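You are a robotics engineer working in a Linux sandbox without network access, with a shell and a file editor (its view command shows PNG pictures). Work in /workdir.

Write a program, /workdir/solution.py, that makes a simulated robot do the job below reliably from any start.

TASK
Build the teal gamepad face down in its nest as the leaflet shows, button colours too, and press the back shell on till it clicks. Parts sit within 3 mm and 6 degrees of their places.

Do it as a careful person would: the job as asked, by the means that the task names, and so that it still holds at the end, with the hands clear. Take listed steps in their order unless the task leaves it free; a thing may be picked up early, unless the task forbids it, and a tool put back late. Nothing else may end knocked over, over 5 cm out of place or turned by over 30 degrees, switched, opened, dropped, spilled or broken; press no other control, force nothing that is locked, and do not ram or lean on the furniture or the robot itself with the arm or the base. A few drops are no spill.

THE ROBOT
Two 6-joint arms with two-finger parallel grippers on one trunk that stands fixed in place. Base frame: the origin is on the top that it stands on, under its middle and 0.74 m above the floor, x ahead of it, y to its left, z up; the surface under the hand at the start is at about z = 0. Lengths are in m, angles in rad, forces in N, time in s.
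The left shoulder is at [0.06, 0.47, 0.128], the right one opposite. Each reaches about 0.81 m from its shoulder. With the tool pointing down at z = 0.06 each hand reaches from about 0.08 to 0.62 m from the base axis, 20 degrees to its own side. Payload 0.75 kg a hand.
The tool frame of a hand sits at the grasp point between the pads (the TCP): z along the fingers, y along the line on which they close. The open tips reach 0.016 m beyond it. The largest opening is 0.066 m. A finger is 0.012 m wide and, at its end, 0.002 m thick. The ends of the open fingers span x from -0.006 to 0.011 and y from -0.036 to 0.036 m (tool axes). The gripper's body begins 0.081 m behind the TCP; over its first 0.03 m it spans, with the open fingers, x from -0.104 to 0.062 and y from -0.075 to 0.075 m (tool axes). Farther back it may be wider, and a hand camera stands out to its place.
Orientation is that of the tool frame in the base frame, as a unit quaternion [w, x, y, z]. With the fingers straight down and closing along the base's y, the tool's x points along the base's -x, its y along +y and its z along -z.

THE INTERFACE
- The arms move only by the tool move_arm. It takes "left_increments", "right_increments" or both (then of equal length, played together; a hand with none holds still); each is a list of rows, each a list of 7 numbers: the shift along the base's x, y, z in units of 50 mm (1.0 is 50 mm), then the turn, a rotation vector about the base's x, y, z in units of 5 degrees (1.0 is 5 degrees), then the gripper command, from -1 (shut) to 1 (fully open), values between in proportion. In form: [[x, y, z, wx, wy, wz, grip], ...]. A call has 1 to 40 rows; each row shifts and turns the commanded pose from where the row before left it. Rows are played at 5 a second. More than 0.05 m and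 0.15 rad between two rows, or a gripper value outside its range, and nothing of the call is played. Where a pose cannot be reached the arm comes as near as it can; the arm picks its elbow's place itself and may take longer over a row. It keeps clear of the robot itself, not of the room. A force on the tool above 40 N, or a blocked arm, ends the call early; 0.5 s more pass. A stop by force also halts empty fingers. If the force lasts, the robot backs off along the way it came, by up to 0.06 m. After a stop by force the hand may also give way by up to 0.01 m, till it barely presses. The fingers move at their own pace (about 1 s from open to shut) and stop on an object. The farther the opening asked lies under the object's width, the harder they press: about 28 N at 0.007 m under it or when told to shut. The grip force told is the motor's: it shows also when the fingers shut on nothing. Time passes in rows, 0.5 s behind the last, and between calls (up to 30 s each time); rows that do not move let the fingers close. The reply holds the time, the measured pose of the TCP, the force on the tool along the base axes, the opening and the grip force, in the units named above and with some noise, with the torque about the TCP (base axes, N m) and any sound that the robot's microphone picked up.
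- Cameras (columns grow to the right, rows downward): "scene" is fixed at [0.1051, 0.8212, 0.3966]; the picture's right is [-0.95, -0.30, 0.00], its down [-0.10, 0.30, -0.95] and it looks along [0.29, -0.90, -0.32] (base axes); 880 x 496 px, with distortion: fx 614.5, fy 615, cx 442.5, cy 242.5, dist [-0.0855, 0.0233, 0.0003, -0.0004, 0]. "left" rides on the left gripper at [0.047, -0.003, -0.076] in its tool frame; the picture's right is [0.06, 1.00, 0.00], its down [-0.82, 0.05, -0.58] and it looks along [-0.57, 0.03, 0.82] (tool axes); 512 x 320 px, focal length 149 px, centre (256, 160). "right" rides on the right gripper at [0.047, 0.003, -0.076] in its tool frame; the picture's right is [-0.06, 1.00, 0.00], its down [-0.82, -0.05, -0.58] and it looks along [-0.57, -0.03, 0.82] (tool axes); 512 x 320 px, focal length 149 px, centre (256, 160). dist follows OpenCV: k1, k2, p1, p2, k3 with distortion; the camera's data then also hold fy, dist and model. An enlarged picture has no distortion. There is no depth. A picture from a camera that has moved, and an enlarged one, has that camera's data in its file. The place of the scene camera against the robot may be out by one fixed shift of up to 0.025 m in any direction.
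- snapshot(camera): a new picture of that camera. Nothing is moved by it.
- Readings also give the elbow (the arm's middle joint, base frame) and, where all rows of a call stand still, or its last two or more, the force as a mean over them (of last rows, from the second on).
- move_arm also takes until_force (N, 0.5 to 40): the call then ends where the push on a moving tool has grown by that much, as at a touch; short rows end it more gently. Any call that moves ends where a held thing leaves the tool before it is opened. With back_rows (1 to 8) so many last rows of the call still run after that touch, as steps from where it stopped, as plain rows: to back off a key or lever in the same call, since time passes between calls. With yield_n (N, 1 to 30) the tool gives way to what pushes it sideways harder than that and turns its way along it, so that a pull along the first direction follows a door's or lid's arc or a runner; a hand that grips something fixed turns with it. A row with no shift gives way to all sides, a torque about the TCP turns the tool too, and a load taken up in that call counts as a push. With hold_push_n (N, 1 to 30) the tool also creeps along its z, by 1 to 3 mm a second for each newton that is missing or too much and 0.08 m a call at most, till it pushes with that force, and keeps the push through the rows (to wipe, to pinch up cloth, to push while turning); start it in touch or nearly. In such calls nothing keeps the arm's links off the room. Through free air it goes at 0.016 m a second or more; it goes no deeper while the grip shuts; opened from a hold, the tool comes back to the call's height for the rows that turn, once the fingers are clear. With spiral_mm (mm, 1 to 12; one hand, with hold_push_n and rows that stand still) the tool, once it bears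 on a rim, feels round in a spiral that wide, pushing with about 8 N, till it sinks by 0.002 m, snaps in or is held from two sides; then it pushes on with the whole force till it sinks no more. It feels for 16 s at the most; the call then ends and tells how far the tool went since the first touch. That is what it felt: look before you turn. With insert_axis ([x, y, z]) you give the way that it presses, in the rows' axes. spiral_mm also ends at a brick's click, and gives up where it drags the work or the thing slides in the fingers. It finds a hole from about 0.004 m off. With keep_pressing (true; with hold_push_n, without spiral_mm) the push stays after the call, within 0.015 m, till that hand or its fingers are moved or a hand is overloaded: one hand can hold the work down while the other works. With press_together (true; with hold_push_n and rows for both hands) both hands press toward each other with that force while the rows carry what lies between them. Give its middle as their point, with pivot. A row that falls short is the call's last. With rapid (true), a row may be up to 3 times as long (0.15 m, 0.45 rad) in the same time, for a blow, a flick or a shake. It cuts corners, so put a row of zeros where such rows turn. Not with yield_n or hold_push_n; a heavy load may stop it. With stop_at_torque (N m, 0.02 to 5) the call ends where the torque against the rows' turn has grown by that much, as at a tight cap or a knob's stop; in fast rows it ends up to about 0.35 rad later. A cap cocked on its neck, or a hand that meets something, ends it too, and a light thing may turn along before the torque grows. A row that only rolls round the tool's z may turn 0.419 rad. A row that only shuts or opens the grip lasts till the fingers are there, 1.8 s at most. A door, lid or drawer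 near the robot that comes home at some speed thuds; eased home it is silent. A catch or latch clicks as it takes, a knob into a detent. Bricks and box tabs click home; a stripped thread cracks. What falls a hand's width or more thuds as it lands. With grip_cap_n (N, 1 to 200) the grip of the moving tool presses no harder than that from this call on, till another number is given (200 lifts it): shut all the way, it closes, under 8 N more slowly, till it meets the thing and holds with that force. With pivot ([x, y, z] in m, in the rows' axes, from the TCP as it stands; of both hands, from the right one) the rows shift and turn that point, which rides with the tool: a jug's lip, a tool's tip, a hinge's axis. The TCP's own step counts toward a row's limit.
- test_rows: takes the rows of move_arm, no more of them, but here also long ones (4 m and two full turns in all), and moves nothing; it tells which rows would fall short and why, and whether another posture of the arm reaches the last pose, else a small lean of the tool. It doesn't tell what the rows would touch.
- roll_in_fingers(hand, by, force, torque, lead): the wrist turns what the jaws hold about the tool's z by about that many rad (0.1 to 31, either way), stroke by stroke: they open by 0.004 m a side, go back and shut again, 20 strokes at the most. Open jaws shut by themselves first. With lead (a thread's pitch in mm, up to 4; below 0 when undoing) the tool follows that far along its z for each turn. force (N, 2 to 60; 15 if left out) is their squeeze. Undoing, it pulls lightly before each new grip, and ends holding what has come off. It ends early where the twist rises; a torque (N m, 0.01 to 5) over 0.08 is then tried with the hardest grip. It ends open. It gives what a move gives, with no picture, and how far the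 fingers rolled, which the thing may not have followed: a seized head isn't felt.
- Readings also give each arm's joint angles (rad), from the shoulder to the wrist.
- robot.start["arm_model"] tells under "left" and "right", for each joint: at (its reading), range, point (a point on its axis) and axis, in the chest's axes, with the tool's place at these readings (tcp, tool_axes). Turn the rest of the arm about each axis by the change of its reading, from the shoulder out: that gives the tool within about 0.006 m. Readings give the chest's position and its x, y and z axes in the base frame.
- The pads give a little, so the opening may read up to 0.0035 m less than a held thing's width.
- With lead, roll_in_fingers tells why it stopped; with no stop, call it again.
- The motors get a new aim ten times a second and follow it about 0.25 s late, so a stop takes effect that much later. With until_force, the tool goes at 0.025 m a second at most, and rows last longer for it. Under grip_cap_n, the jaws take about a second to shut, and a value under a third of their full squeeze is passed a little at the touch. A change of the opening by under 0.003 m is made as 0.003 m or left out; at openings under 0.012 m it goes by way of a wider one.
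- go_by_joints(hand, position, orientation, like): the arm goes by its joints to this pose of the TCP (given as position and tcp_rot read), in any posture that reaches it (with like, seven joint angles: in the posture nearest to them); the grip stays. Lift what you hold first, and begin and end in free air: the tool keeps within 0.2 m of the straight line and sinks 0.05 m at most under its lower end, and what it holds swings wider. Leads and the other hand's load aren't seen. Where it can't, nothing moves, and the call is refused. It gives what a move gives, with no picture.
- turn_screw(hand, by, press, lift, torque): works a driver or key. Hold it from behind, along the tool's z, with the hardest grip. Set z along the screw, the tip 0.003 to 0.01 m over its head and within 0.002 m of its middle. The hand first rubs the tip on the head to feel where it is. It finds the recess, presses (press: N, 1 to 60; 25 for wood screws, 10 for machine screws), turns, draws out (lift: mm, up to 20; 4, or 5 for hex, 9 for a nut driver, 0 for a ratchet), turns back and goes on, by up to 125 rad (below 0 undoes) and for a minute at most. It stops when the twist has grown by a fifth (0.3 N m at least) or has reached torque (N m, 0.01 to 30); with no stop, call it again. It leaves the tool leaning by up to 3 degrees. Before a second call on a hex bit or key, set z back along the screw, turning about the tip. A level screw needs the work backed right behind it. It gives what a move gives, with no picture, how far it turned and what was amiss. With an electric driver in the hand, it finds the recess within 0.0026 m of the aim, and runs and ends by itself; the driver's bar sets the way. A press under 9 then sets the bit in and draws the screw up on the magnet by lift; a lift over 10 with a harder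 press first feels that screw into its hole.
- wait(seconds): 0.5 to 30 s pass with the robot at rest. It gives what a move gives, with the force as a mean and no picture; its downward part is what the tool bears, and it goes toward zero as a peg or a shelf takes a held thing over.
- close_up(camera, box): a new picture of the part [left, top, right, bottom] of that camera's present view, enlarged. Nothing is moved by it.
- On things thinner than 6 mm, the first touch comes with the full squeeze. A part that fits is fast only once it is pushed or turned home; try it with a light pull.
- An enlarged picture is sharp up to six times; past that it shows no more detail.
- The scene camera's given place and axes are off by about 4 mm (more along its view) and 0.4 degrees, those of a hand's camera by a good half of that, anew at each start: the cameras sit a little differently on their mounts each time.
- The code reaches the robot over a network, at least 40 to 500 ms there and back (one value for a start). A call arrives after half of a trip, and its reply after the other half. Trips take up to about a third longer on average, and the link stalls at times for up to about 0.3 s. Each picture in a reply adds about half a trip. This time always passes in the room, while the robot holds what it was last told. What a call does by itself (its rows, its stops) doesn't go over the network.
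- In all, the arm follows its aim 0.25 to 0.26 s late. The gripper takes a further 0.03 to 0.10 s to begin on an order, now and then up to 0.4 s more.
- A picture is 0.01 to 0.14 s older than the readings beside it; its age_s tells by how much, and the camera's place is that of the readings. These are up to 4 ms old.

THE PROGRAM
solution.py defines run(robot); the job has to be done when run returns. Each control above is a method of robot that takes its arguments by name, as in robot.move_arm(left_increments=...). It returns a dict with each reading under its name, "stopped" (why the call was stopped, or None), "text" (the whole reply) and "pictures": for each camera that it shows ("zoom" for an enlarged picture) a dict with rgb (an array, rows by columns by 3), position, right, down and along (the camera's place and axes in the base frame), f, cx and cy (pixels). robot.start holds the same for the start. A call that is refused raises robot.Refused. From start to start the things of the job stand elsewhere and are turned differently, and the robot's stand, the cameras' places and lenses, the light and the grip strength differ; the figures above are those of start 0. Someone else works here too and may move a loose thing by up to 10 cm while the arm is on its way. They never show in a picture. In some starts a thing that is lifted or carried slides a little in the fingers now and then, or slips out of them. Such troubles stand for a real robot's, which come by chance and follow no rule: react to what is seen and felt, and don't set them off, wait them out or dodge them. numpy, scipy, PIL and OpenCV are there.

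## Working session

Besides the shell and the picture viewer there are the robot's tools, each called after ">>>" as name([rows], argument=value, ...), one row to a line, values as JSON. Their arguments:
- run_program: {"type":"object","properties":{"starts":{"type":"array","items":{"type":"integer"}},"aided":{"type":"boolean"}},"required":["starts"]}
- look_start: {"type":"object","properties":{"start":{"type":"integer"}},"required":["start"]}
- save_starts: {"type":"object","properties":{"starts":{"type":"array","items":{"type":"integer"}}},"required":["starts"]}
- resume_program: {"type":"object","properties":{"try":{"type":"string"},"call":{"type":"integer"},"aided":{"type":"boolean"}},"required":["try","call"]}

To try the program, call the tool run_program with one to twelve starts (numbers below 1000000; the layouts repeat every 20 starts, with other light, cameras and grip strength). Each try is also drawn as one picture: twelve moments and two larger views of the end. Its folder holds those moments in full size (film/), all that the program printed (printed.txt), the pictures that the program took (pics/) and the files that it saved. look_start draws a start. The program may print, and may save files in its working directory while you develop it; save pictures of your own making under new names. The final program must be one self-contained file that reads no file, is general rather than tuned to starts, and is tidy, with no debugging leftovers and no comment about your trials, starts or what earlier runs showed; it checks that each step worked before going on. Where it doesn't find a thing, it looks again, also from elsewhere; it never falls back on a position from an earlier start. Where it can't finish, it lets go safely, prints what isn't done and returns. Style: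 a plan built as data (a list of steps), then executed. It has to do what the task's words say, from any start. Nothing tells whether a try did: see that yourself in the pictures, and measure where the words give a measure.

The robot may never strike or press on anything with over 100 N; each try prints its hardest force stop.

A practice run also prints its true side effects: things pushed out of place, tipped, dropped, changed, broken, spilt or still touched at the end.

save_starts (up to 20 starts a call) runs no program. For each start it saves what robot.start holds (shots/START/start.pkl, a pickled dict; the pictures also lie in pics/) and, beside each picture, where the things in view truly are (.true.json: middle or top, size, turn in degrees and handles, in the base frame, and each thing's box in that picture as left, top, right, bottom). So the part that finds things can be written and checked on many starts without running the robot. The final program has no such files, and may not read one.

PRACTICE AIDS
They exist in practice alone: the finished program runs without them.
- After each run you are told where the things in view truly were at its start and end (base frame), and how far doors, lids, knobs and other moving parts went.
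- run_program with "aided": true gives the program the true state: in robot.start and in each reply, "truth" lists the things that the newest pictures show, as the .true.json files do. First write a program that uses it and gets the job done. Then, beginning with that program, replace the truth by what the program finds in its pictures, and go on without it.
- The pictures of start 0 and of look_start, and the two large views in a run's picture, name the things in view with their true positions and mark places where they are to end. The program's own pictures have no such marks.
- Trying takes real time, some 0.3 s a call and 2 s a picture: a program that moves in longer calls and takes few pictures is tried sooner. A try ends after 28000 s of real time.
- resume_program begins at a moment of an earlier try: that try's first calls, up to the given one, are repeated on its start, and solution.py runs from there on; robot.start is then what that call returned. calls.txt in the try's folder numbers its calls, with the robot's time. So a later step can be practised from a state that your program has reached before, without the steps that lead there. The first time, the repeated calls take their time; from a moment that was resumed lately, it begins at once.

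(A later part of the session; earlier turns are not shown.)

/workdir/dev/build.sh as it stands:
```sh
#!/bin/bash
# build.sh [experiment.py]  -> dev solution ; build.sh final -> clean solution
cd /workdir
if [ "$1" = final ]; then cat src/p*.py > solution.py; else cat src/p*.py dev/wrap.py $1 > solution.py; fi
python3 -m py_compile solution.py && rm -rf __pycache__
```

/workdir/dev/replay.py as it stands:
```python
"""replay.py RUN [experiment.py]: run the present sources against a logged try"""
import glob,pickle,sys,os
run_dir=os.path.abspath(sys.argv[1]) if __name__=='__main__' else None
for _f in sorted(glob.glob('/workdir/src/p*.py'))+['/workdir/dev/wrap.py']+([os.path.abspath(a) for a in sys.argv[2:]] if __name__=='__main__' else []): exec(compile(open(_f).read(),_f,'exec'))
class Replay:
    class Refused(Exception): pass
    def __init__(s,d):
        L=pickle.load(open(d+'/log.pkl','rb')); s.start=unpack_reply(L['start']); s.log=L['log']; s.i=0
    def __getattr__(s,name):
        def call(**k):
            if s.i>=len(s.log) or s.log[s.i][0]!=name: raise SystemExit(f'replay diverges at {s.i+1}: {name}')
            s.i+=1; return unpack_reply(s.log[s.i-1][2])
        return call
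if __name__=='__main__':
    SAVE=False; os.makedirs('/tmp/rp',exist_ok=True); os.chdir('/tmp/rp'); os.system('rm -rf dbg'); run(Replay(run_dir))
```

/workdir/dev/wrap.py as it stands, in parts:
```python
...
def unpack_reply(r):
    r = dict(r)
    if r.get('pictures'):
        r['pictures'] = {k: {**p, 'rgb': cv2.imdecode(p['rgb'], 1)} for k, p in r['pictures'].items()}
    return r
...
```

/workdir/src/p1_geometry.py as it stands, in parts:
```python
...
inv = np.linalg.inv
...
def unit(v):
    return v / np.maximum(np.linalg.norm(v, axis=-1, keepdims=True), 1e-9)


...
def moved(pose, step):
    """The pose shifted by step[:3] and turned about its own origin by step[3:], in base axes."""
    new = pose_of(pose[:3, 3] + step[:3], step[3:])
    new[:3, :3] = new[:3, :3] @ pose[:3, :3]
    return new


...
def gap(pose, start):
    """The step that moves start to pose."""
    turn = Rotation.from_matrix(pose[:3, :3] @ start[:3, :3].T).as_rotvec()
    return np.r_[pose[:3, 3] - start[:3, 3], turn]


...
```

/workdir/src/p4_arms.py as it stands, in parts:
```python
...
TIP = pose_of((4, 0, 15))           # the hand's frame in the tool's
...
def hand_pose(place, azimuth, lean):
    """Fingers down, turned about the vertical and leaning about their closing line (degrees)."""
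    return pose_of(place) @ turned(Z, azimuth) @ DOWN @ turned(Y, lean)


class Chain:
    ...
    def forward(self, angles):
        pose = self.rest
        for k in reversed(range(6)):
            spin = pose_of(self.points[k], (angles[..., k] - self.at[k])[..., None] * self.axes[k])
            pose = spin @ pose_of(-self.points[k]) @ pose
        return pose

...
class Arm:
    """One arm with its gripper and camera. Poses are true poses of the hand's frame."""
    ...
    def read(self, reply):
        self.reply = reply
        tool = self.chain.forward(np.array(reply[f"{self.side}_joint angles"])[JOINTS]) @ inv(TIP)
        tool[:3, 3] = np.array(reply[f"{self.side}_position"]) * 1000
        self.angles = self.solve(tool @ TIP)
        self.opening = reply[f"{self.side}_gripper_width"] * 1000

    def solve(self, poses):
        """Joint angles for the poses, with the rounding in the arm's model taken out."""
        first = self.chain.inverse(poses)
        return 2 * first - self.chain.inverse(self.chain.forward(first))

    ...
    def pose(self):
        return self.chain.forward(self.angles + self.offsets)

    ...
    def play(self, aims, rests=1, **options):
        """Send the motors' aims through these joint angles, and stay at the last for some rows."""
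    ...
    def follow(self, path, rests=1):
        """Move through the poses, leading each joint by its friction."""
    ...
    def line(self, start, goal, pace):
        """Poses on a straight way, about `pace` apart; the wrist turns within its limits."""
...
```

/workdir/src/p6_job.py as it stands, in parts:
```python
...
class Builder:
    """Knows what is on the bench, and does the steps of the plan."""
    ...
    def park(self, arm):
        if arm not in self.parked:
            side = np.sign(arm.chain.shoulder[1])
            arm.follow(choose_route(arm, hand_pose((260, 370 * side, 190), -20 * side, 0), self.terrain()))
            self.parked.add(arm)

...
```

>>> run_program(starts=[6])

```text
start 6: the program ran to its end; ended at 195 s after 149 calls; force stops 0; side effects: none; picture: runs/010_start6/film.png
truly, at the start (base frame, m): red pad button middle [0.369, 0.036, 0.013], turned -77.0 degrees; yellow pad button middle [0.316, -0.091, 0.013], turned -153.0 degrees; blue pad button middle [0.419, 0.018, 0.013], turned 178.0 degrees; green pad button middle [0.36, 0.072, 0.013], turned -54.0 degrees; direction cross middle [0.189, 0.091, 0.014], turned -79.0 degrees; contact pad middle [0.255, 0.19, 0.016], turned -90.0 degrees; contact pad middle [0.255, 0.25, 0.016], turned -90.0 degrees; main board middle [0.38, -0.185, 0.022], turned -90.0 degrees; flat battery middle [0.295, -0.215, 0.011], turned -90.0 degrees; upright rumble motor middle [0.443, -0.179, 0.013], turned 29.0 degrees; upright rumble motor middle [0.141, -0.037, 0.011], turned -147.0 degrees; teal back shell middle [0.366, 0.195, 0.015], turned -90.0 degrees; front shell middle [0.278, 0.0, 0.032], turned -90.0 degrees; grey work board middle [0.3,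 0.0, 0.022], turned -90.0 degrees; teal gamepad leaflet middle [0.565, 0.0, 0.133], turned -90.0 degrees; blue jack plug middle [0.388, -0.426, 0.006], turned -90.0 degrees
truly, at the end (base frame, m): red pad button middle [0.369, 0.036, 0.013], turned -77.0 degrees; yellow pad button middle [0.316, -0.091, 0.013], turned -153.0 degrees; blue pad button middle [0.419, 0.018, 0.013], turned 178.0 degrees; green pad button middle [0.36, 0.072, 0.013], turned -54.0 degrees; direction cross middle [0.189, 0.091, 0.014], turned -79.0 degrees; contact pad middle [0.255, 0.19, 0.016], turned -90.0 degrees; contact pad middle [0.255, 0.25, 0.016], turned -90.0 degrees; main board middle [0.38, -0.185, 0.022], turned -90.0 degrees; flat battery middle [0.295, -0.215, 0.011], turned -90.0 degrees; upright rumble motor middle [0.443, -0.179, 0.013], turned 29.0 degrees; upright rumble motor middle [0.141, -0.037, 0.011], turned -147.0 degrees; teal back shell middle [0.366, 0.195, 0.015], turned -90.0 degrees; front shell middle [0.278, 0.0, 0.032], turned -90.0 degrees; grey work board middle [0.3, 0.0, 0.022], turned -90.0 degrees; blue jack plug middle [0.388, -0.426, 0.006], turned -90.0 degrees; blue patch lead middle [0.253, -0.528, 0.002]
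 -1.66  3.15] [ 1.  1. -1. -1. -1.  1.]
[64 93s] [-1.7   4.5   3.74 -3.23  3.37  0.19] [ 1. -1.  1.  1. -1.  1.]
[65 94s] [-0.32 -0.48 -3.34  5.78 -4.39  1.24] [-1.  1.  1. -1.  1.  1.]
[66 95s] [  1.56   0.31  -2.06 -12.35   4.67   2.33] [-1. -1. -1.  1. -1.  1.]
[67 96s] [  0.24   3.01   1.1    8.76 -10.37  -1.05] [ 1. -1. -1. -1.  1.  1.]
[68 98s] settle [4.45 4.75 1.72 4.3  2.44 1.9  3.26] descent [-0.58 -4.54 -1.07 -0.78  0.16  0.04]
[76 108s] settle [4.9  4.12 3.77 2.91 2.67 4.12 3.31] descent [-1.34  0.1   3.11  0.24  0.15 -0.27]
[84 118s] settle [4.11 7.4  3.93 2.8  5.27 4.63 6.88] descent [ 1.78  0.64  3.69 -0.14 -0.91  0.27]
[92 127s] settle [8.8  4.85 1.31 3.35 3.75 7.49 2.13] descent [-1.66 -2.69 -2.03 -0.52  0.51  0.13]
[95 134s] survey [150.98  -0.39  10.  ] cost 5.5 land [  2.11 -42.61   3.14  -3.44  -1.76  -8.07]
[97 136s] survey [290.97   0.95  10.  ] cost 4.2 land [ 1.08  4.44  7.02  0.32 -0.47  0.81]
[99 138s] survey [420.97   2.19  10.  ] cost 4.2 land [-2.81  2.72  5.81  0.18 -0.04 -0.35]
[101 140s] survey [419.63 142.18  10.  ] cost 4.0 land [-18.43   2.52 -10.94   0.76   0.95   0.22]
[103 142s] survey [289.63 140.94  10.  ] cost 4.2 land [ -1.67 -11.91  -8.15   0.68   0.42   0.21]
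[105 144s] survey [149.64 139.6   10.  ] cost 4.0 land [  4.33 -10.79  -5.33  -0.05   0.02  -1.3 ]
[107 146s] survey [148.3  279.59  10.  ] cost 4.2 land [-21.14  -3.66 -16.63   0.79   0.28   0.27]
[109 148s] survey [288.29 280.93  10.  ] cost 4.2 land [ 7.43 19.98 18.2  -0.55 -0.89  1.57]
[111 150s] survey [418.29 282.18  10.  ] cost 4.1 land [-3.42 20.11  7.05 -0.37 -0.44 -0.52]
[119 159s] [ 6.69 -4.3  15.15 -3.46 -8.17 16.48] [ 1. -1.  1. -1. -1.  1.]
[120 160s] [ 1.05  1.82  0.43 -3.43 -3.69  8.93] [ 1. -1.  1. -1. -1.  1.]
[121 161s] [ -2.82   2.78 -12.69  10.83  14.42 -17.52] [ 1.  1.  1. -1. -1.  1.]
[122 162s] [ -2.58  -3.95   0.25 -10.26 -13.71  -3.19] [-1.  1. -1.  1.  1. -1.]
[123 163s] [-0.8   2.35  3.36 -0.4   1.25  5.47] [-1. -1. -1. -1. -1. -1.]
[124 164s] [ 0.74  2.52 -2.96  4.81  4.26 -1.33] [-1.  1.  1. -1.  1.  1.]
[125 166s] settle [7.53 4.29 1.04 1.98 4.89 2.65 1.31] descent [-0.27  1.25  1.35  0.06 -0.25  0.18]
[133 176s] settle [5.18 4.76 2.21 4.32 2.26 1.4  2.22] descent [-0.9   2.32 -1.15  0.76  0.44  0.14]
[141 186s] settle [5.49 0.99 1.61 2.55 3.02 4.34 2.43] descent [-2.13  4.61 -3.49  0.87  0.5   0.49]
[149 194s] settle [5.78 1.11 3.37 2.76 2.9  3.56 1.85] descent [-0.27  0.63  0.83  0.41  0.24  0.1 ]
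[149 194s] real 149 cpu 14
```

```bash
cd /workdir; head -14 runs/010_start6/printed.txt; cd dev; cat > j1.py <<'E'
from replay import *
import sys
L=pickle.load(open(sys.argv[1]+'/log.pkl','rb')); st=unpack_reply(L['start'])
class R: start=st
A={h:Arm(R,h) for h in('left','right')}
cmd={h:A[h].pose@inv(TIP) for h in A}
a,b=int(sys.argv[2]),int(sys.argv[3])
for i,(n,k,r) in enumerate(L['log']):
    if n!='move_arm': continue
    h='left' if 'left_increments' in k else 'right'; rows=np.array(k[h+'_increments'])
    q0=A[h].angles; c0=A[h].solve(cmd[h]@TIP)
    for row in rows: cmd[h]=moved(cmd[h],np.r_[row[:3]*50,np.radians(row[3:6]*5)])
    A[h].read(r); c=A[h].solve(cmd[h]@TIP)
    if a<=i+1<=b: print(i+1,h[0],len(rows),'dcmd',((c-c0)*1e3).round().astype(int),'dq',((A[h].angles-q0)*1e3).round().astype(int),'lag',((A[h].angles-c)*1e3).round().astype(int))
E
python3 j1.py ../runs/010_start6 1 8;python3 j1.py ../runs/010_start6 60 84
```

```text
[36 61s] shell [301.   1.   0.] tilt 0.0 yaw 0.5
[36 61s] left off [-25.     3.48   0.99  39.96  23.11  -1.75] fr [ 0.71 18.39  3.19  4.6   5.86  0.  ] mount [ 44.76  -2.18 -91.58]
[36 61s] right off [ 24.95  10.74  -4.65 -40.94 -31.72  24.28] fr [ 1.4  22.91  2.13  4.99  7.45  0.  ] mount [ 43.53   4.99 -91.83]
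[38 65s] survey [ 153.66 -280.38   10.  ] cost 4.9 land [-4.34  2.17 -9.63 -0.6   0.78  1.44]
[40 67s] survey [ 293.65 -279.04   10.  ] cost 4.2 land [ 3.76  1.04 10.83  1.03 -1.17 -0.78]
[42 70s] survey [ 423.64 -277.8    10.  ] cost 4.1 land [ 2.99 -2.62  4.65  0.12 -0.28 -0.17]
[44 72s] survey [ 422.3 -137.8   10. ] cost 4.0 land [ 0.43 -2.46  1.76 -0.76  0.06  0.75]
[46 74s] survey [ 292.31 -139.05   10.  ] cost 3.9 land [ -5.52  -1.37 -11.24  -0.64   0.85   0.13]
[48 76s] survey [ 152.32 -140.39   10.  ] cost 4.0 land [ 0.98 -1.01 -3.65 -0.9  -0.38  0.04]
[50 78s] survey [150.98  -0.39  10.  ] cost 4.2 land [ 0.66  4.86 16.09  1.99  0.27 -0.57]
[52 80s] survey [290.97   0.95  10.  ] cost 4.1 land [ 3.13 -1.13  1.62  0.23 -0.81  0.2 ]
[54 82s] survey [420.97   2.19  10.  ] cost 4.2 land [-2.91  2.11  1.92  0.49  0.49  0.12]
[62 91s] [ 1.9  -0.29 -7.28 -0.24 -7.73  2.66] [ 1.  1. -1. -1.  1. -1.]
[63 92s] [ 1.9  -4.43  5.82  1.59 -1.66  3.15] [ 1.  1. -1. -1. -1.  1.]
1 r 12 dcmd [-482 -950 1258   -2 -324 -830] dq [-503 -943 1231   17 -303 -852] lag [-21   6 -27  19  21 -22]
2 l 6 dcmd [ 273  189    1 -115 -336 -153] dq [ 270  177   18 -110 -337 -150] lag [ -3 -13  17   4  -1   3]
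3 l 4 dcmd [40 40 40 40 40 40] dq [39 41 26 38 33 32] lag [ -4 -12   3   3  -8  -5]
4 l 5 dcmd [-80 -80 -80 -80 -80 -80] dq [-79 -43 -74 -71 -68 -82] lag [-3 25 10 12  3 -7]
6 l 2 dcmd [0 0 0 0 0 0] dq [ 0 -2 -2 -2 -2  0] lag [-3 23  8 10  1 -7]
8 l 2 dcmd [0 0 0 0 0 0] dq [ 0 -2  2 -4 -4  1] lag [-2 21  9  6 -3 -6]
61 r 5 dcmd [ -97   83  171  307 -237 -163] dq [ -97   71  176  309 -243 -160] lag [  5 -29  21 -10  -9   8]
62 r 2 dcmd [  5  10 -11 -13  34  -4] dq [ 0 11  1 -3 27 -7] lag [  0 -29  33   0 -16   5]
63 r 2 dcmd [  2   0  -7   0 -23   3] dq [  0   4 -13  -2  -6   0] lag [ -2 -25  27  -2   0   2]
64 r 2 dcmd [  2 -50  10  12  -2   3] dq [ 4 -9  2  5 -5  3] lag [ 0 17 19 -9 -3  2]
65 r 2 dcmd [ -4  50   4 -13  18   0] dq [-1  5  7 -9  8 -1] lag [  3 -29  22  -4 -14   1]
66 r 2 dcmd [  0 -46  -8  16 -19   1] dq [-2 -1 -1 18 -9 -1] lag [ 1 17 28 -2 -4 -2]
67 r 2 dcmd [  4   0  -2 -22  20   2] dq [  1  -3  -3 -21  15   3] lag [-2 14 27 -1 -8 -1]
68 r 5 dcmd [  0  59  22  17 -52   5] dq [  2  18   8   9 -44   8] lag [  0 -27  13  -8   0   2]
69 r 10 dcmd [ -59 -215  209  157 -137 -958] dq [ -66 -170  196  186 -131 -972] lag [ -7  17   0  21   5 -13]
70 r 3 dcmd [ 13  47  12 -39  -6  15] dq [  9   2  20 -38  -7   5] lag [-11 -27   8  23   4 -23]
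71 r 2 dcmd [  1 -47 -12  18  16  10] dq [-1 -5 -2 16 11 11] lag [-13  14  18  20  -1 -21]
72 r 2 dcmd [  2  50  -6 -18 -25  -1] dq [  3   9  -4 -12 -20   0] lag [-12 -27  20  26   5 -20]
73 r 2 dcmd [ -4 -51  -2  14  25  -1] dq [ 1 -7 -7  6 24  1] lag [ -7  17  16  18   4 -18]
74 r 2 dcmd [ -2  48   9 -12 -29  -2] dq [  0   7  -2  -5 -25   2] lag [ -6 -24   5  24   8 -15]
75 r 2 dcmd [ -1 -51   7  14  26  -4] dq [ -3 -11   4  11  19  -7] lag [ -8  16   2  21   2 -18]
76 r 5 dcmd [  5  63  19 -18 -52   5] dq [  1  24  19 -12 -42   1] lag [-12 -23   2  28  12 -23]
77 r 3 dcmd [-29 -79  11 -37  45 197] dq [-20 -45  17 -48  24 202] lag [ -3  11   8  16  -9 -17]
78 r 2 dcmd [ -6  57 -10  21   6  -5] dq [-8 21 -2 21 13  0] lag [ -5 -25  17  16  -1 -12]
79 r 2 dcmd [  5 -55  -4 -20 -22  -5] dq [  1 -15  -7 -15 -10  -8] lag [ -9  16  15  21  11 -15]
80 r 2 dcmd [ 1 51  6 15 17  3] dq [ 0 10  2 12  7  1] lag [-10 -26  11  18   1 -17]
81 r 2 dcmd [  1 -50   0 -17 -20   2] dq [  2 -11  -2 -16 -16   0] lag [ -8  14   9  19   6 -18]
82 r 2 dcmd [-4 52  2 19 25  1] dq [ 1 14 -1 14 24  3] lag [ -3 -24   6  14   4 -17]
83 r 2 dcmd [ -2 -54   3 -15 -28  -2] dq [ -1 -16   1 -14 -29   1] lag [ -1  13   5  14   4 -14]
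84 r 5 dcmd [ -1  66  18  18 -13   0] dq [ -5  24  24  25 -18  -6] lag [ -6 -29  11  22  -1 -20]
```

```bash
cd /workdir; cat > dev/x2.py <<'E'

def experiment(robot):
    B = Builder(robot); a = B.arms[0]; B.park(B.arms[1])
    goal = hand_pose((300, 50, 90), -60, -12)
    a.follow(a.line(a.pose, goal, 30), rests=3)
    def show(tag):
        print(tag, 'cmd', ((a.aim-a0)*1e3).round().astype(int), 'q', ((a.angles-q0)*1e3).round(1), 'lag', ((a.angles-a.aim)*1e3).round().astype(int))
    a.play([a.aim+k*np.array([4,10,5,4,5,4])*1e-3 for k in range(1,6)],rests=2)
    a0 = a.aim; q0 = a.angles
    for k in range(6): a.play([a.aim+0.002], rests=1); show('+2')
    for k in range(14): a.play([a.aim-np.array([2,6 if k<7 else 2,3 if k<7 else 2,2,2,2])*1e-3], rests=1); show('-2')
    for k in range(2): a.play([], rests=2); show('hold')
    for k in range(10): a.play([a.aim+np.array([0,0,0,2,2,2])*1e-3], rests=0); show('w+2')
    for k in range(3):
        for s in (1,-1):
            a.play([a.aim+s*np.array([0,15,0,0,0,0])*1e-3*i for i in (1,2,3)], rests=1); show('j2')
    for k in range(2):
        for s in (-1,1):
            a.play([a.aim+s*np.array([5,0,8,5,5,5])*1e-3*i for i in (1,2,2.5,3)], rests=1); show('oth')
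E
dev/build.sh dev/x2.py
```

```text
(no output)
```

>>> run_program(starts=[6])

```text
start 6: the program ran to its end; ended at 55 s after 45 calls; force stops 0; side effects: none; picture: runs/011_start6/film.png
truly, at the start (base frame, m): red pad button middle [0.369, 0.036, 0.013], turned -77.0 degrees; yellow pad button middle [0.316, -0.091, 0.013], turned -153.0 degrees; blue pad button middle [0.419, 0.018, 0.013], turned 178.0 degrees; green pad button middle [0.36, 0.072, 0.013], turned -54.0 degrees; direction cross middle [0.189, 0.091, 0.014], turned -79.0 degrees; contact pad middle [0.255, 0.19, 0.016], turned -90.0 degrees; contact pad middle [0.255, 0.25, 0.016], turned -90.0 degrees; main board middle [0.38, -0.185, 0.022], turned -90.0 degrees; flat battery middle [0.295, -0.215, 0.011], turned -90.0 degrees; upright rumble motor middle [0.443, -0.179, 0.013], turned 29.0 degrees; upright rumble motor middle [0.141, -0.037, 0.011], turned -147.0 degrees; teal back shell middle [0.366, 0.195, 0.015], turned -90.0 degrees; front shell middle [0.278, 0.0, 0.032], turned -90.0 degrees; grey work board middle [0.3, 0.0, 0.022], turned -90.0 degrees; teal gamepad leaflet middle [0.565, 0.0, 0.133], turned -90.0 degrees; blue jack plug middle [0.388, -0.426, 0.006], turned -90.0 degrees
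truly, at the end (base frame, m): red pad button middle [0.369, 0.036, 0.013], turned -77.0 degrees; yellow pad button middle [0.316, -0.091, 0.013], turned -153.0 degrees; green pad button middle [0.36, 0.072, 0.013], turned -54.0 degrees; direction cross middle [0.189, 0.091, 0.014], turned -79.0 degrees; contact pad middle [0.255, 0.19, 0.016], turned -90.0 degrees; contact pad middle [0.255, 0.25, 0.016], turned -90.0 degrees; main board middle [0.38, -0.185, 0.022], turned -90.0 degrees; flat battery middle [0.295, -0.215, 0.011], turned -90.0 degrees; upright rumble motor middle [0.443, -0.179, 0.013], turned 29.0 degrees; upright rumble motor middle [0.141, -0.037, 0.011], turned -147.0 degrees; teal back shell middle [0.366, 0.195, 0.015], turned -90.0 degrees; front shell middle [0.278, 0.0, 0.032], turned -90.0 degrees; grey work board middle [0.3, 0.0, 0.022], turned -90.0 degrees; blue jack plug middle [0.388, -0.426, 0.006], turned -90.0 degrees; yellow patch lead middle [0.278, -0.528, 0.002]; blue patch lead middle [0.253, -0.528, 0.002]
2 cmd [-14 -42 -21 -14 -14 -14] q [ -6.   -1.8 -13.7 -18.1  -5.5  -0. ] lag [-2 26 15 14  5 -9]
-2 cmd [-16 -44 -23 -16 -16 -16] q [ -9.   -4.2 -16.5 -18.3  -5.4  -3.8] lag [ -3  26  14  16   7 -10]
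hold cmd [-16 -44 -23 -16 -16 -16] q [ -9.5  -5.1 -17.6 -18.2  -5.3  -4.4] lag [ -4  25  13  16   7 -11]
hold cmd [-16 -44 -23 -16 -16 -16] q [ -9.5  -6.1 -17.4 -18.2  -6.6  -4.4] lag [ -4  24  13  16   6 -11]
w+2 cmd [-16 -44 -23 -14 -14 -14] q [ -9.4  -7.1 -16.2 -18.2  -9.8  -4.3] lag [ -3  23  14  14   1 -13]
w+2 cmd [-16 -44 -23 -12 -12 -12] q [ -9.5  -7.  -17.4 -18.2  -8.7  -4.4] lag [ -3  23  13  12   0 -15]
w+2 cmd [-16 -44 -23 -10 -10 -10] q [ -9.6 -10.1 -17.5 -18.2 -11.5   0.5] lag [ -4  20  13  10  -5 -12]
w+2 cmd [-16 -44 -23  -8  -8  -8] q [-10.3 -10.6 -17.9 -13.1  -8.5  -0.3] lag [ -4  19  13  13  -4 -15]
w+2 cmd [-16 -44 -23  -6  -6  -6] q [-10.1 -10.9 -18.1 -11.1  -8.    0.9] lag [ -4  19  12  13  -5 -16]
w+2 cmd [-16 -44 -23  -4  -4  -4] q [ -9.9 -11.3 -18.2 -11.1  -7.6   3.2] lag [ -4  19  12  11  -7 -15]
w+2 cmd [-16 -44 -23  -2  -2  -2] q [-10.4 -11.9 -17.5  -7.1  -7.6   4.6] lag [ -4  18  13  13  -9 -16]
w+2 cmd [-16 -44 -23   0   0   0] q [-10.4 -12.  -17.7  -7.1  -7.3   6.7] lag [ -4  18  13  11 -11 -16]
w+2 cmd [-16 -44 -23   2   2   2] q [ -9.6 -12.1 -18.8  -4.2   6.9  15.5] lag [-4 18 12 12  2 -9]
w+2 cmd [-16 -44 -23   4   4   4] q [-10.3 -13.3 -17.5  -2.1   4.7  13.7] lag [ -4  17  13  12  -3 -13]
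j2 cmd [-16   1 -23   4   4   4] q [-10.8   1.2 -15.6   0.9   1.4  12.2] lag [ -5 -14  15  15  -6 -14]
j2 cmd [-16 -44 -23   4   4   4] q [-10.4  -6.9 -18.5  -0.1   9.4  11.6] lag [ -4  23  12  14   2 -15]
j2 cmd [-16   1 -23   4   4   4] q [-11.1   0.8 -13.9   3.    0.1  11.8] lag [ -5 -14  17  17  -7 -15]
j2 cmd [-16 -44 -23   4   4   4] q [-11.   -9.1 -16.1   0.9   4.1  17. ] lag [ -5  21  14  15  -3 -10]
j2 cmd [-16   1 -23   4   4   4] q [-10.8   1.4 -15.3   0.9   0.9  17.2] lag [ -5 -14  15  15  -6  -9]
j2 cmd [-16 -44 -23   4   4   4] q [-11.   -6.8 -16.6   0.9   7.3  17. ] lag [ -5  23  14  15   0 -10]
oth cmd [-31 -44 -47 -11 -11 -11] q [-23.6  -8.6 -31.7  -9.2  -8.8  -1.6] lag [ -3  21  23  20  -1 -13]
oth cmd [-16 -44 -23   4   4   4] q [-15.   -7.8 -21.3  -0.1  -1.9  10. ] lag [ -9  22   9  14  -9 -17]
oth cmd [-31 -44 -47 -11 -11 -11] q [-23.6  -9.4 -38.  -14.2  -3.7   1.4] lag [ -3  21  16  15   4 -10]
oth cmd [-16 -44 -23   4   4   4] q [-12.3  -9.8 -23.9   0.8   6.6  10.8] lag [ -6  20   7  15  -1 -16]
[45 55s] real 40 cpu 1
```

```bash
cd /workdir; cat runs/011_start6/printed.txt
```

```text
+2 cmd [2 2 2 2 2 2] q [ 2.9  2.2  5.6 -0.1  0.2  3. ] lag [ -9 -14  11  16  -5 -22]
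+2 cmd [4 4 4 4 4 4] q [ 7.8  1.1  7.9 -0.1 -1.1 18.8] lag [ -6 -17  11  14  -8  -8]
+2 cmd [6 6 6 6 6 6] q [ 8.4  4.6 10.9  4.8 -0.6 19.5] lag [ -8 -15  12  17 -10  -9]
+2 cmd [8 8 8 8 8 8] q [11.9  7.5 13.   4.8  2.5 22. ] lag [ -6 -15  12  15  -9  -9]
+2 cmd [10 10 10 10 10 10] q [13.9  8.2 14.9  4.8  1.8 25. ] lag [ -6 -16  12  13 -11  -7]
+2 cmd [12 12 12 12 12 12] q [13.6 11.  14.1  9.8  7.9 24.8] lag [ -8 -15  10  16  -7 -10]
-2 cmd [10  6  9 10 10 10] q [14.3 10.9 15.2  7.8 12.8 22.4] lag [ -6  -9  14  16   0 -10]
-2 cmd [8 0 6 8 8 8] q [13.2 11.3 14.5  7.  13.2 19.2] lag [ -5  -3  16  17   2 -11]
-2 cmd [ 6 -6  3  6  6  6] q [13.2 10.8 11.2  4.9 13.  19.2] lag [-3  3 16 17  4 -9]
-2 cmd [  4 -12   0   4   4   4] q [11.   9.9 11.4  4.9  9.7 17. ] lag [ -3   8  19  19   2 -10]
-2 cmd [  2 -18  -3   2   2   2] q [10.5 10.3  3.4 -2.1 12.3 16.6] lag [-1 14 14 14  7 -8]
-2 cmd [  0 -24  -6   0   0   0] q [ 8.6  8.7  4.1 -3.9  7.2 12.5] lag [ -1  19  18  14   4 -10]
-2 cmd [ -2 -30  -9  -2  -2  -2] q [ 5.1  7.7 -1.  -4.3  6.2  8.3] lag [ -3  24  15  16   5 -12]
-2 cmd [ -4 -32 -11  -4  -4  -4] q [ 3.2  3.3 -2.4 -4.2 -0.9  3.2] lag [ -3  21  16  18   0 -15]
-2 cmd [ -6 -34 -13  -6  -6  -6] q [ 2.3  1.8 -2.8 -6.3 -1.1  2.4] lag [ -2  22  18  18   2 -14]
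-2 cmd [ -8 -36 -15  -8  -8  -8] q [-2.   1.3 -6.3 -6.3 -1.1  1.1] lag [ -4  23  16  20   4 -13]
-2 cmd [-10 -38 -17 -10 -10 -10] q [ -3.8   0.5 -12.1  -7.2  -0.5   0.3] lag [ -4  25  12  21   6 -12]
-2 cmd [-12 -40 -19 -12 -12 -12] q [ -5.8  -0.6 -12.9  -9.2  -1.6  -1.8] lag [ -4  25  14  21   7 -12]
-2 cmd [-14 -42 -21 -14 -14 -14] q [ -6.   -1.8 -13.7 -18.1  -5.5  -0. ] lag [-2 26 15 14  5 -9]
-2 cmd [-16 -44 -23 -16 -16 -16] q [ -9.   -4.2 -16.5 -18.3  -5.4  -3.8] lag [ -3  26  14  16   7 -10]
hold cmd [-16 -44 -23 -16 -16 -16] q [ -9.5  -5.1 -17.6 -18.2  -5.3  -4.4] lag [ -4  25  13  16   7 -11]
hold cmd [-16 -44 -23 -16 -16 -16] q [ -9.5  -6.1 -17.4 -18.2  -6.6  -4.4] lag [ -4  24  13  16   6 -11]
w+2 cmd [-16 -44 -23 -14 -14 -14] q [ -9.4  -7.1 -16.2 -18.2  -9.8  -4.3] lag [ -3  23  14  14   1 -13]
w+2 cmd [-16 -44 -23 -12 -12 -12] q [ -9.5  -7.  -17.4 -18.2  -8.7  -4.4] lag [ -3  23  13  12   0 -15]
w+2 cmd [-16 -44 -23 -10 -10 -10] q [ -9.6 -10.1 -17.5 -18.2 -11.5   0.5] lag [ -4  20  13  10  -5 -12]
w+2 cmd [-16 -44 -23  -8  -8  -8] q [-10.3 -10.6 -17.9 -13.1  -8.5  -0.3] lag [ -4  19  13  13  -4 -15]
w+2 cmd [-16 -44 -23  -6  -6  -6] q [-10.1 -10.9 -18.1 -11.1  -8.    0.9] lag [ -4  19  12  13  -5 -16]
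w+2 cmd [-16 -44 -23  -4  -4  -4] q [ -9.9 -11.3 -18.2 -11.1  -7.6   3.2] lag [ -4  19  12  11  -7 -15]
w+2 cmd [-16 -44 -23  -2  -2  -2] q [-10.4 -11.9 -17.5  -7.1  -7.6   4.6] lag [ -4  18  13  13  -9 -16]
w+2 cmd [-16 -44 -23   0   0   0] q [-10.4 -12.  -17.7  -7.1  -7.3   6.7] lag [ -4  18  13  11 -11 -16]
w+2 cmd [-16 -44 -23   2   2   2] q [ -9.6 -12.1 -18.8  -4.2   6.9  15.5] lag [-4 18 12 12  2 -9]
w+2 cmd [-16 -44 -23   4   4   4] q [-10.3 -13.3 -17.5  -2.1   4.7  13.7] lag [ -4  17  13  12  -3 -13]
j2 cmd [-16   1 -23   4   4   4] q [-10.8   1.2 -15.6   0.9   1.4  12.2] lag [ -5 -14  15  15  -6 -14]
j2 cmd [-16 -44 -23   4   4   4] q [-10.4  -6.9 -18.5  -0.1   9.4  11.6] lag [ -4  23  12  14   2 -15]
j2 cmd [-16   1 -23   4   4   4] q [-11.1   0.8 -13.9   3.    0.1  11.8] lag [ -5 -14  17  17  -7 -15]
j2 cmd [-16 -44 -23   4   4   4] q [-11.   -9.1 -16.1   0.9   4.1  17. ] lag [ -5  21  14  15  -3 -10]
j2 cmd [-16   1 -23   4   4   4] q [-10.8   1.4 -15.3   0.9   0.9  17.2] lag [ -5 -14  15  15  -6  -9]
j2 cmd [-16 -44 -23   4   4   4] q [-11.   -6.8 -16.6   0.9   7.3  17. ] lag [ -5  23  14  15   0 -10]
oth cmd [-31 -44 -47 -11 -11 -11] q [-23.6  -8.6 -31.7  -9.2  -8.8  -1.6] lag [ -3  21  23  20  -1 -13]
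oth cmd [-16 -44 -23   4   4   4] q [-15.   -7.8 -21.3  -0.1  -1.9  10. ] lag [ -9  22   9  14  -9 -17]
oth cmd [-31 -44 -47 -11 -11 -11] q [-23.6  -9.4 -38.  -14.2  -3.7   1.4] lag [ -3  21  16  15   4 -10]
oth cmd [-16 -44 -23   4   4   4] q [-12.3  -9.8 -23.9   0.8   6.6  10.8] lag [ -6  20   7  15  -1 -16]
[45 55s] real 40 cpu 1
```

```bash
cd /workdir/dev; cat > j2.py <<'E'
from replay import *
import sys
L=pickle.load(open(sys.argv[1]+'/log.pkl','rb')); st=unpack_reply(L['start'])
class R: start=st
a=Arm(R,'left'); cmd=a.pose@inv(TIP); D=[]
for i,(n,k,r) in enumerate(L['log']):
    if n!='move_arm' or 'left_increments' not in k: continue
    for row in np.array(k['left_increments']): cmd=moved(cmd,np.r_[row[:3]*50,np.radians(row[3:6]*5)])
    a.read(r); c=a.solve(cmd@TIP); T=a.pose@inv(TIP)
    J=np.array([gap(a.chain.forward(a.angles+1e-5*e)@inv(TIP),T)/1e-5 for e in np.eye(6)]).T; J[:3]/=1000
    tau=J.T@np.r_[r['left_wrist_force'],r['left_torque']]
    D.append(np.r_[(a.angles-c)*1e3,tau])
D=np.array(D)[2:]
for j in range(6):
    p=np.polyfit(D[:,j],D[:,6+j],1); print(j+1,'kp',round(p[0]*1e3,1),'zero',round(-p[1]/p[0],1),'lag sd',D[:,j].std().round(1),'tau sd',D[:,6+j].std().round(3),'res',(D[:,6+j]-np.polyval(p,D[:,j])).std().round(3))
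for d in D[:32]: print(d[:6].round().astype(int),d[6:])
print(r['text'][-600:])
E
python3 j2.py ../runs/011_start6
```

```text
1 kp 67.9 zero -4.8 lag sd 1.8 tau sd 0.287 res 0.259
2 kp 62.0 zero 1.1 lag sd 15.4 tau sd 1.134 res 0.608
3 kp 257.9 zero 14.3 lag sd 2.7 tau sd 1.29 res 1.083
4 kp 20.7 zero 14.9 lag sd 2.6 tau sd 0.11 res 0.096
5 kp 67.8 zero 3.7 lag sd 5.7 tau sd 0.734 res 0.626
6 kp 1.7 zero -10.5 lag sd 3.0 tau sd 0.039 res 0.038
[ -9 -14  11  16  -5 -22] [-0.28 -1.56 -1.43 -0.15 -0.22 -0.05]
[ -6 -17  11  14  -8  -8] [ 0.07 -1.53 -1.51  0.09 -0.54 -0.01]
[ -8 -15  12  17 -10  -9] [-0.13 -1.46 -1.07 -0.09 -0.33 -0.01]
[ -6 -15  12  15  -9  -9] [-0.22 -0.91 -0.54 -0.06 -0.14 -0.03]
[ -6 -16  12  13 -11  -7] [-0.56 -1.58 -1.58 -0.2  -0.63 -0.02]
[ -8 -15  10  16  -7 -10] [-0.42 -1.19 -0.92 -0.21 -0.27 -0.02]
[ -6  -9  14  16   0 -10] [-0.14 -0.41 -0.02  0.09  0.23  0.08]
[ -5  -3  16  17   2 -11] [-0.06  0.29  1.33  0.05  0.75  0.07]
[-3  3 16 17  4 -9] [ 0.11  1.43  2.28 -0.02  0.94  0.01]
[ -3   8  19  19   2 -10] [-0.    1.29  1.53 -0.    0.68 -0.03]
[-1 14 14 14  7 -8] [-0.13  2.03  2.08 -0.05  0.58 -0.02]
[ -1  19  18  14   4 -10] [-0.15  1.15  0.57 -0.01  0.09  0.  ]
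[ -3  24  15  16   5 -12] [ 0.5   1.1  -0.24  0.15 -0.47  0.01]
[ -3  21  16  18   0 -15] [ 0.44  0.96 -0.71  0.17 -0.74  0.02]
[ -2  22  18  18   2 -14] [-0.29  1.41 -0.02 -0.02 -0.43  0.06]
[ -4  23  16  20   4 -13] [-0.    1.86  1.33  0.08  0.15  0.08]
[ -4  25  12  21   6 -12] [0.25 1.53 1.31 0.16 0.32 0.06]
[ -4  25  14  21   7 -12] [0.33 2.53 1.9  0.17 0.35 0.04]
[-2 26 15 14  5 -9] [-0.08  1.8   1.07 -0.02  0.15 -0.03]
[ -3  26  14  16   7 -10] [ 0.43  1.62  0.82  0.11  0.1  -0.  ]
[ -4  25  13  16   7 -11] [ 0.57  1.75  0.74  0.14 -0.04 -0.01]
[ -4  24  13  16   6 -11] [ 0.29  1.52  0.51  0.04 -0.09 -0.02]
[ -3  23  14  14   1 -13] [ 0.16  1.35  0.57  0.03  0.01 -0.  ]
[ -3  23  13  12   0 -15] [ 0.05  1.46 -0.24 -0.04 -0.61 -0.01]
[ -4  20  13  10  -5 -12] [-0.11 -0.27 -2.77 -0.13 -1.72 -0.06]
[ -4  19  13  13  -4 -15] [ 0.61  1.54  0.32  0.18 -0.55 -0.01]
[ -4  19  12  13  -5 -16] [-0.07  0.24 -1.59 -0.13 -1.32 -0.08]
[ -4  19  12  11  -7 -15] [-0.06  0.35 -1.75 -0.08 -1.49 -0.07]
[ -4  18  13  13  -9 -16] [-0.11  0.69 -1.39 -0.11 -1.38 -0.06]
[ -4  18  13  11 -11 -16] [ 0.07  0.43 -1.4  -0.04 -1.28 -0.03]
[-4 18 12 12  2 -9] [ 0.22  1.39  0.99 -0.02  0.04 -0.04]
[ -4  17  13  12  -3 -13] [ 0.14  0.56 -1.14  0.01 -0.89 -0.02]
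pper_force: 0.0
left_joint angles: [1.049, 0.368, 0.0, 1.541, 0.038, 1.087, 0.012]
left_elbow: [0.1411, 0.3279, 0.3862]
right_position: [0.2631, -0.3703, 0.2115]
right_tcp_rot: [-0.002, -0.174, 0.985, 0.008]
right_wrist_force: [0.8, 0.8, -0.8]
right_torque: [0.02, 0.0, -0.02]
right_gripper_width: 0.066
right_gripper_force: 0.0
right_joint angles: [0.44, -0.438, 0.0, 2.054, 0.017, 1.527, 0.089]
right_elbow: [-0.006, -0.5009, 0.425]
left joints allow a turn about the tool's z of: [2.967, -2.967]
chest position: [0.0, 0.0001, 0.1279]
chest axes: [[1.0, 0.0, 0.0], [0.0, 1.0, 0.0], [0.0, 0.0, 1.0]]
```

```bash
cd /workdir/dev; cat > j3.py <<'E'
from replay import *
import sys
L=pickle.load(open(sys.argv[1]+'/log.pkl','rb')); st=unpack_reply(L['start'])
class R: start=st
a=Arm(R,'left'); cmd=a.pose@inv(TIP); D=[]
for i,(n,k,r) in enumerate(L['log']):
    if n!='move_arm' or 'left_increments' not in k: continue
    c0=cmd; p0=a.pose@inv(TIP)
    for row in np.array(k['left_increments']): cmd=moved(cmd,np.r_[row[:3]*50,np.radians(row[3:6]*5)])
    a.read(r); T=a.pose@inv(TIP); u=unit((T[:3,3]-a.chain.shoulder)*(X+Y)); B=np.array([u,np.cross(Z,u),Z])
    f=lambda g: f"{(B@g[:3]).round(1)} {(B@g[3:]*1e3).round().astype(int)}"
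    if i>2: print(i+1,'dcmd',f(gap(cmd,c0)),'dp',f(gap(T,p0)),'lag',f(gap(T,cmd)),'F',B@r['left_wrist_force'])
E
python3 j3.py ../runs/011_start6
```

```text
4 dcmd [-1.1 -1.3 -1.6] [-2  6  1] dp [-1.9 -1.4 -2.7] [0 8 0] lag [-1.6  1.4  3.4] [-13  -9  -6] F [1.85 0.71 3.6 ]
5 dcmd [-1.1 -1.3 -1.6] [-2  6  1] dp [-0.4 -2.3 -0.2] [-2  0 11] lag [-0.9  0.4  4.7] [-12 -14   4] F [ 1.74 -0.13  2.8 ]
6 dcmd [-1.1 -1.3 -1.6] [-2  6  1] dp [-1.2 -1.2 -2.5] [-5  7  2] lag [-0.9  0.5  3.8] [-15 -13   5] F [0.14 0.27 2.6 ]
7 dcmd [-1.1 -1.3 -1.5] [-2  6  1] dp [-1.4 -1.6 -2. ] [ 0  8 -1] lag [-1.2  0.2  3.3] [-13 -11   4] F [-0.39  0.54  1.6 ]
8 dcmd [-1.1 -1.3 -1.5] [-2  6  1] dp [-0.5 -1.  -0.9] [0 2 1] lag [-0.6  0.5  4. ] [-11 -15   4] F [1.76 1.23 2.7 ]
9 dcmd [-1.1 -1.3 -1.5] [-2  6  1] dp [-1.1 -0.8 -1.1] [-5  8  2] lag [-0.5  1.   4.4] [-14 -13   5] F [0.37 0.93 2.2 ]
10 dcmd [1.7 1.3 3.7] [  2 -11  -1] dp [-1.3  0.  -0.4] [ 2  6 -4] lag [-3.6 -0.2  0.3] [-14   4   2] F [-0.71  0.14  1.2 ]
11 dcmd [1.7 1.3 3.7] [  2 -11  -1] dp [ 0.1  0.6 -0. ] [ 1  0 -2] lag [-5.2 -0.9 -3.4] [-15  15   0] F [-4.29 -0.03 -0.3 ]
12 dcmd [1.6 1.3 3.7] [  2 -11  -1] dp [1.1 0.4 1.2] [ 2 -4 -1] lag [-5.7 -1.8 -5.9] [-15  22   0] F [-5.1  -0.28 -2.7 ]
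13 dcmd [1.6 1.3 3.8] [  2 -11  -1] dp [0.6 1.  0.4] [ 0 -4  0] lag [-6.7 -2.1 -9.3] [-17  29   1] F [-2.32  0.09 -2.1 ]
14 dcmd [1.6 1.3 3.8] [  2 -11  -1] dp [1.9 1.5 2.1] [ 7 -5 -3] lag [ -6.3  -1.9 -11. ] [-13  35  -1] F [-2.99  0.33 -4.2 ]
15 dcmd [1.6 1.3 3.8] [  2 -11  -1] dp [0.9 1.2 0.6] [ 2 -6 -3] lag [ -7.   -2.  -14.2] [-13  40  -4] F [ 0.86  0.34 -2.1 ]
16 dcmd [1.5 1.3 3.8] [  2 -11  -1] dp [1.8 1.7 2. ] [ 1 -7 -1] lag [ -6.7  -1.5 -16. ] [-14  44  -4] F [ 3.73 -1.09 -2.3 ]
17 dcmd [1.1 1.3 1.6] [ 2 -6 -1] dp [2.1 0.9 2.7] [  1 -13  -3] lag [ -5.7  -1.9 -14.9] [-15  37  -6] F [ 5.16 -0.96 -2.1 ]
18 dcmd [1.  1.3 1.6] [ 2 -6 -1] dp [0.2 0.8 0.8] [ 2 -2 -1] lag [ -6.5  -2.4 -15.8] [-15  41  -6] F [ 3.68  0.51 -2.9 ]
19 dcmd [1.  1.3 1.6] [ 2 -6 -1] dp [1.1 2.  1.3] [ 0 -4  3] lag [ -6.5  -1.7 -16.1] [-17  43  -3] F [-0.54 -0.16 -4.  ]
20 dcmd [1.  1.3 1.7] [ 2 -6 -1] dp [1.7 1.  2.1] [ 1 -6  1] lag [ -5.8  -2.  -15.7] [-18  43  -1] F [-1.14 -0.63 -3.1 ]
21 dcmd [1.  1.3 1.7] [ 2 -6 -1] dp [0.5 1.3 0.8] [ 2 -3 -1] lag [ -6.4  -2.  -16.5] [-18  46  -1] F [-0.88 -0.77 -5.2 ]
22 dcmd [1.  1.3 1.7] [ 2 -6 -1] dp [1.1 1.7 0.9] [ 8 -6 -1] lag [ -6.3  -1.6 -17.3] [-12  46  -2] F [ 0.59  0.24 -3.5 ]
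23 dcmd [1.  1.3 1.7] [ 2 -6 -1] dp [0.9 1.4 2. ] [ 1 -5 -1] lag [ -6.4  -1.4 -17. ] [-14  47  -2] F [ 1.21 -0.91 -3.  ]
24 dcmd [0. 0. 0.] [0 0 0] dp [0.4 0.3 0.8] [ 0 -2  0] lag [ -6.1  -1.2 -16.2] [-14  45  -2] F [ 1.73 -1.2  -3.4 ]
25 dcmd [0. 0. 0.] [0 0 0] dp [ 0.2 -0.   0.4] [ 0 -2  0] lag [ -5.9  -1.2 -15.8] [-14  43  -2] F [ 2.08 -0.59 -2.9 ]
26 dcmd [-0.4 -0.4 -0.1] [-2  2  3] dp [ 0.3 -0.1  0.2] [ 0 -3  0] lag [ -5.2  -0.9 -15.5] [-11  38  -5] F [ 1.42 -0.34 -2.5 ]
27 dcmd [-0.4 -0.4 -0.1] [-2  2  3] dp [0.1 0.  0.3] [0 0 0] lag [ -4.6  -0.5 -15.1] [-9 36 -7] F [ 4.65 -0.09 -3.  ]
28 dcmd [-0.4 -0.4 -0.1] [-2  2  3] dp [0.7 0.1 1.6] [-1 -6  5] lag [ -3.5  -0.1 -13.5] [-8 28 -5] F [9.82 0.34 0.2 ]
29 dcmd [-0.4 -0.4 -0.1] [-2  2  3] dp [-0.4 -0.6  0.3] [-5  2  2] lag [ -3.6  -0.3 -13.1] [-10  28  -6] F [ 2.27 -1.27 -3.9 ]
30 dcmd [-0.4 -0.4 -0.1] [-2  2  3] dp [-0.  -0.4  0.2] [-2  0  2] lag [ -3.2  -0.4 -12.8] [-10  26  -7] F [ 6.24  0.3  -1.3 ]
31 dcmd [-0.4 -0.4 -0.1] [-2  2  3] dp [-0.  -0.1  0.2] [0 0 2] lag [ -2.8  -0.1 -12.6] [-8 24 -8] F [ 7.13  0.26 -1.6 ]
32 dcmd [-0.4 -0.4 -0.1] [-2  2  3] dp [-0.2 -0.5  0.1] [-4  0  3] lag [ -2.6  -0.2 -12.4] [-10  22  -7] F [ 6.6   0.33 -2.3 ]
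33 dcmd [-0.4 -0.4 -0.1] [-2  2  3] dp [0.  0.  0.1] [0 0 2] lag [ -2.2   0.1 -12.2] [-8 20 -7] F [ 5.99 -0.13 -1.7 ]
34 dcmd [-0.4 -0.4 -0.1] [-2  2  3] dp [-2.5 -0.9 -0. ] [-4 13  9] lag [ -4.3  -0.5 -12.2] [-10  31  -1] F [-0.47 -0.43 -3.2 ]
35 dcmd [-0.4 -0.4 -0.1] [-2  2  3] dp [ 0.1 -0.   0.2] [-2 -2  0] lag [ -3.8  -0.1 -11.9] [-10  27  -4] F [ 5.81 -0.25 -1.2 ]
36 dcmd [ -1.7  -0.  -21.5] [ 0 45  0] dp [-0.5 -0.3 -7.3] [-3 13  0] lag [-2.6 -0.4  2.3] [-12  -5  -4] F [-1.44 -0.12  1.5 ]
37 dcmd [ 1.7  0.  21.5] [  0 -45   0] dp [-0.4 -0.   4.5] [ 1 -3 -2] lag [ -4.7  -0.5 -14.7] [-12  37  -6] F [ 4.59  0.66 -3.  ]
38 dcmd [ -1.7  -0.  -21.5] [ 0 45  0] dp [ 0.1 -0.2 -4.8] [-3  3  2] lag [-2.9 -0.6  2. ] [-14  -5  -3] F [-1.33  0.28  2.3 ]
39 dcmd [ 1.7  0.  21.5] [  0 -45   0] dp [0.3 0.3 5.2] [ 1 -8  4] lag [ -4.3  -0.4 -14.3] [-13  32   1] F [ 6.88  0.88 -2.8 ]
40 dcmd [ -1.7  -0.  -21.5] [ 0 45  0] dp [-0.  -0.1 -5.1] [0 8 0] lag [-2.6 -0.4  2.1] [-13  -5   1] F [-2.78 -1.09  1.  ]
41 dcmd [ 1.7  0.  21.5] [  0 -45   0] dp [-0.5  0.1  4.1] [ 0 -3  0] lag [ -4.9  -0.4 -15.3] [-13  37   0] F [ 6.11  0.51 -2.  ]
42 dcmd [9.8 9.9 8.3] [ 17 -39  -4] dp [7.8 7.9 6. ] [ 13 -33  -9] lag [ -6.9  -2.3 -17.6] [-17  43  -4] F [ 0.72 -0.76 -3.9 ]
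43 dcmd [ -9.7 -10.   -8.3] [-18  39   4] dp [-4.4 -5.8 -3.8] [-11  18   6] lag [ -1.6   1.8 -13.1] [-11  22  -3] F [10.83  0.93 -1.2 ]
44 dcmd [9.8 9.9 8.3] [ 17 -39  -4] dp [5.3 6.6 6. ] [ 15 -20  -4] lag [ -6.   -1.4 -15.4] [-13  41  -3] F [ 0.25 -0.37 -3.3 ]
45 dcmd [ -9.6 -10.1  -8.3] [-18  39   4] dp [-6.  -8.2 -4.5] [-16  24   2] lag [ -2.4   0.3 -11.6] [-12  26  -4] F [ 5.93 -0.44 -2.1 ]
```

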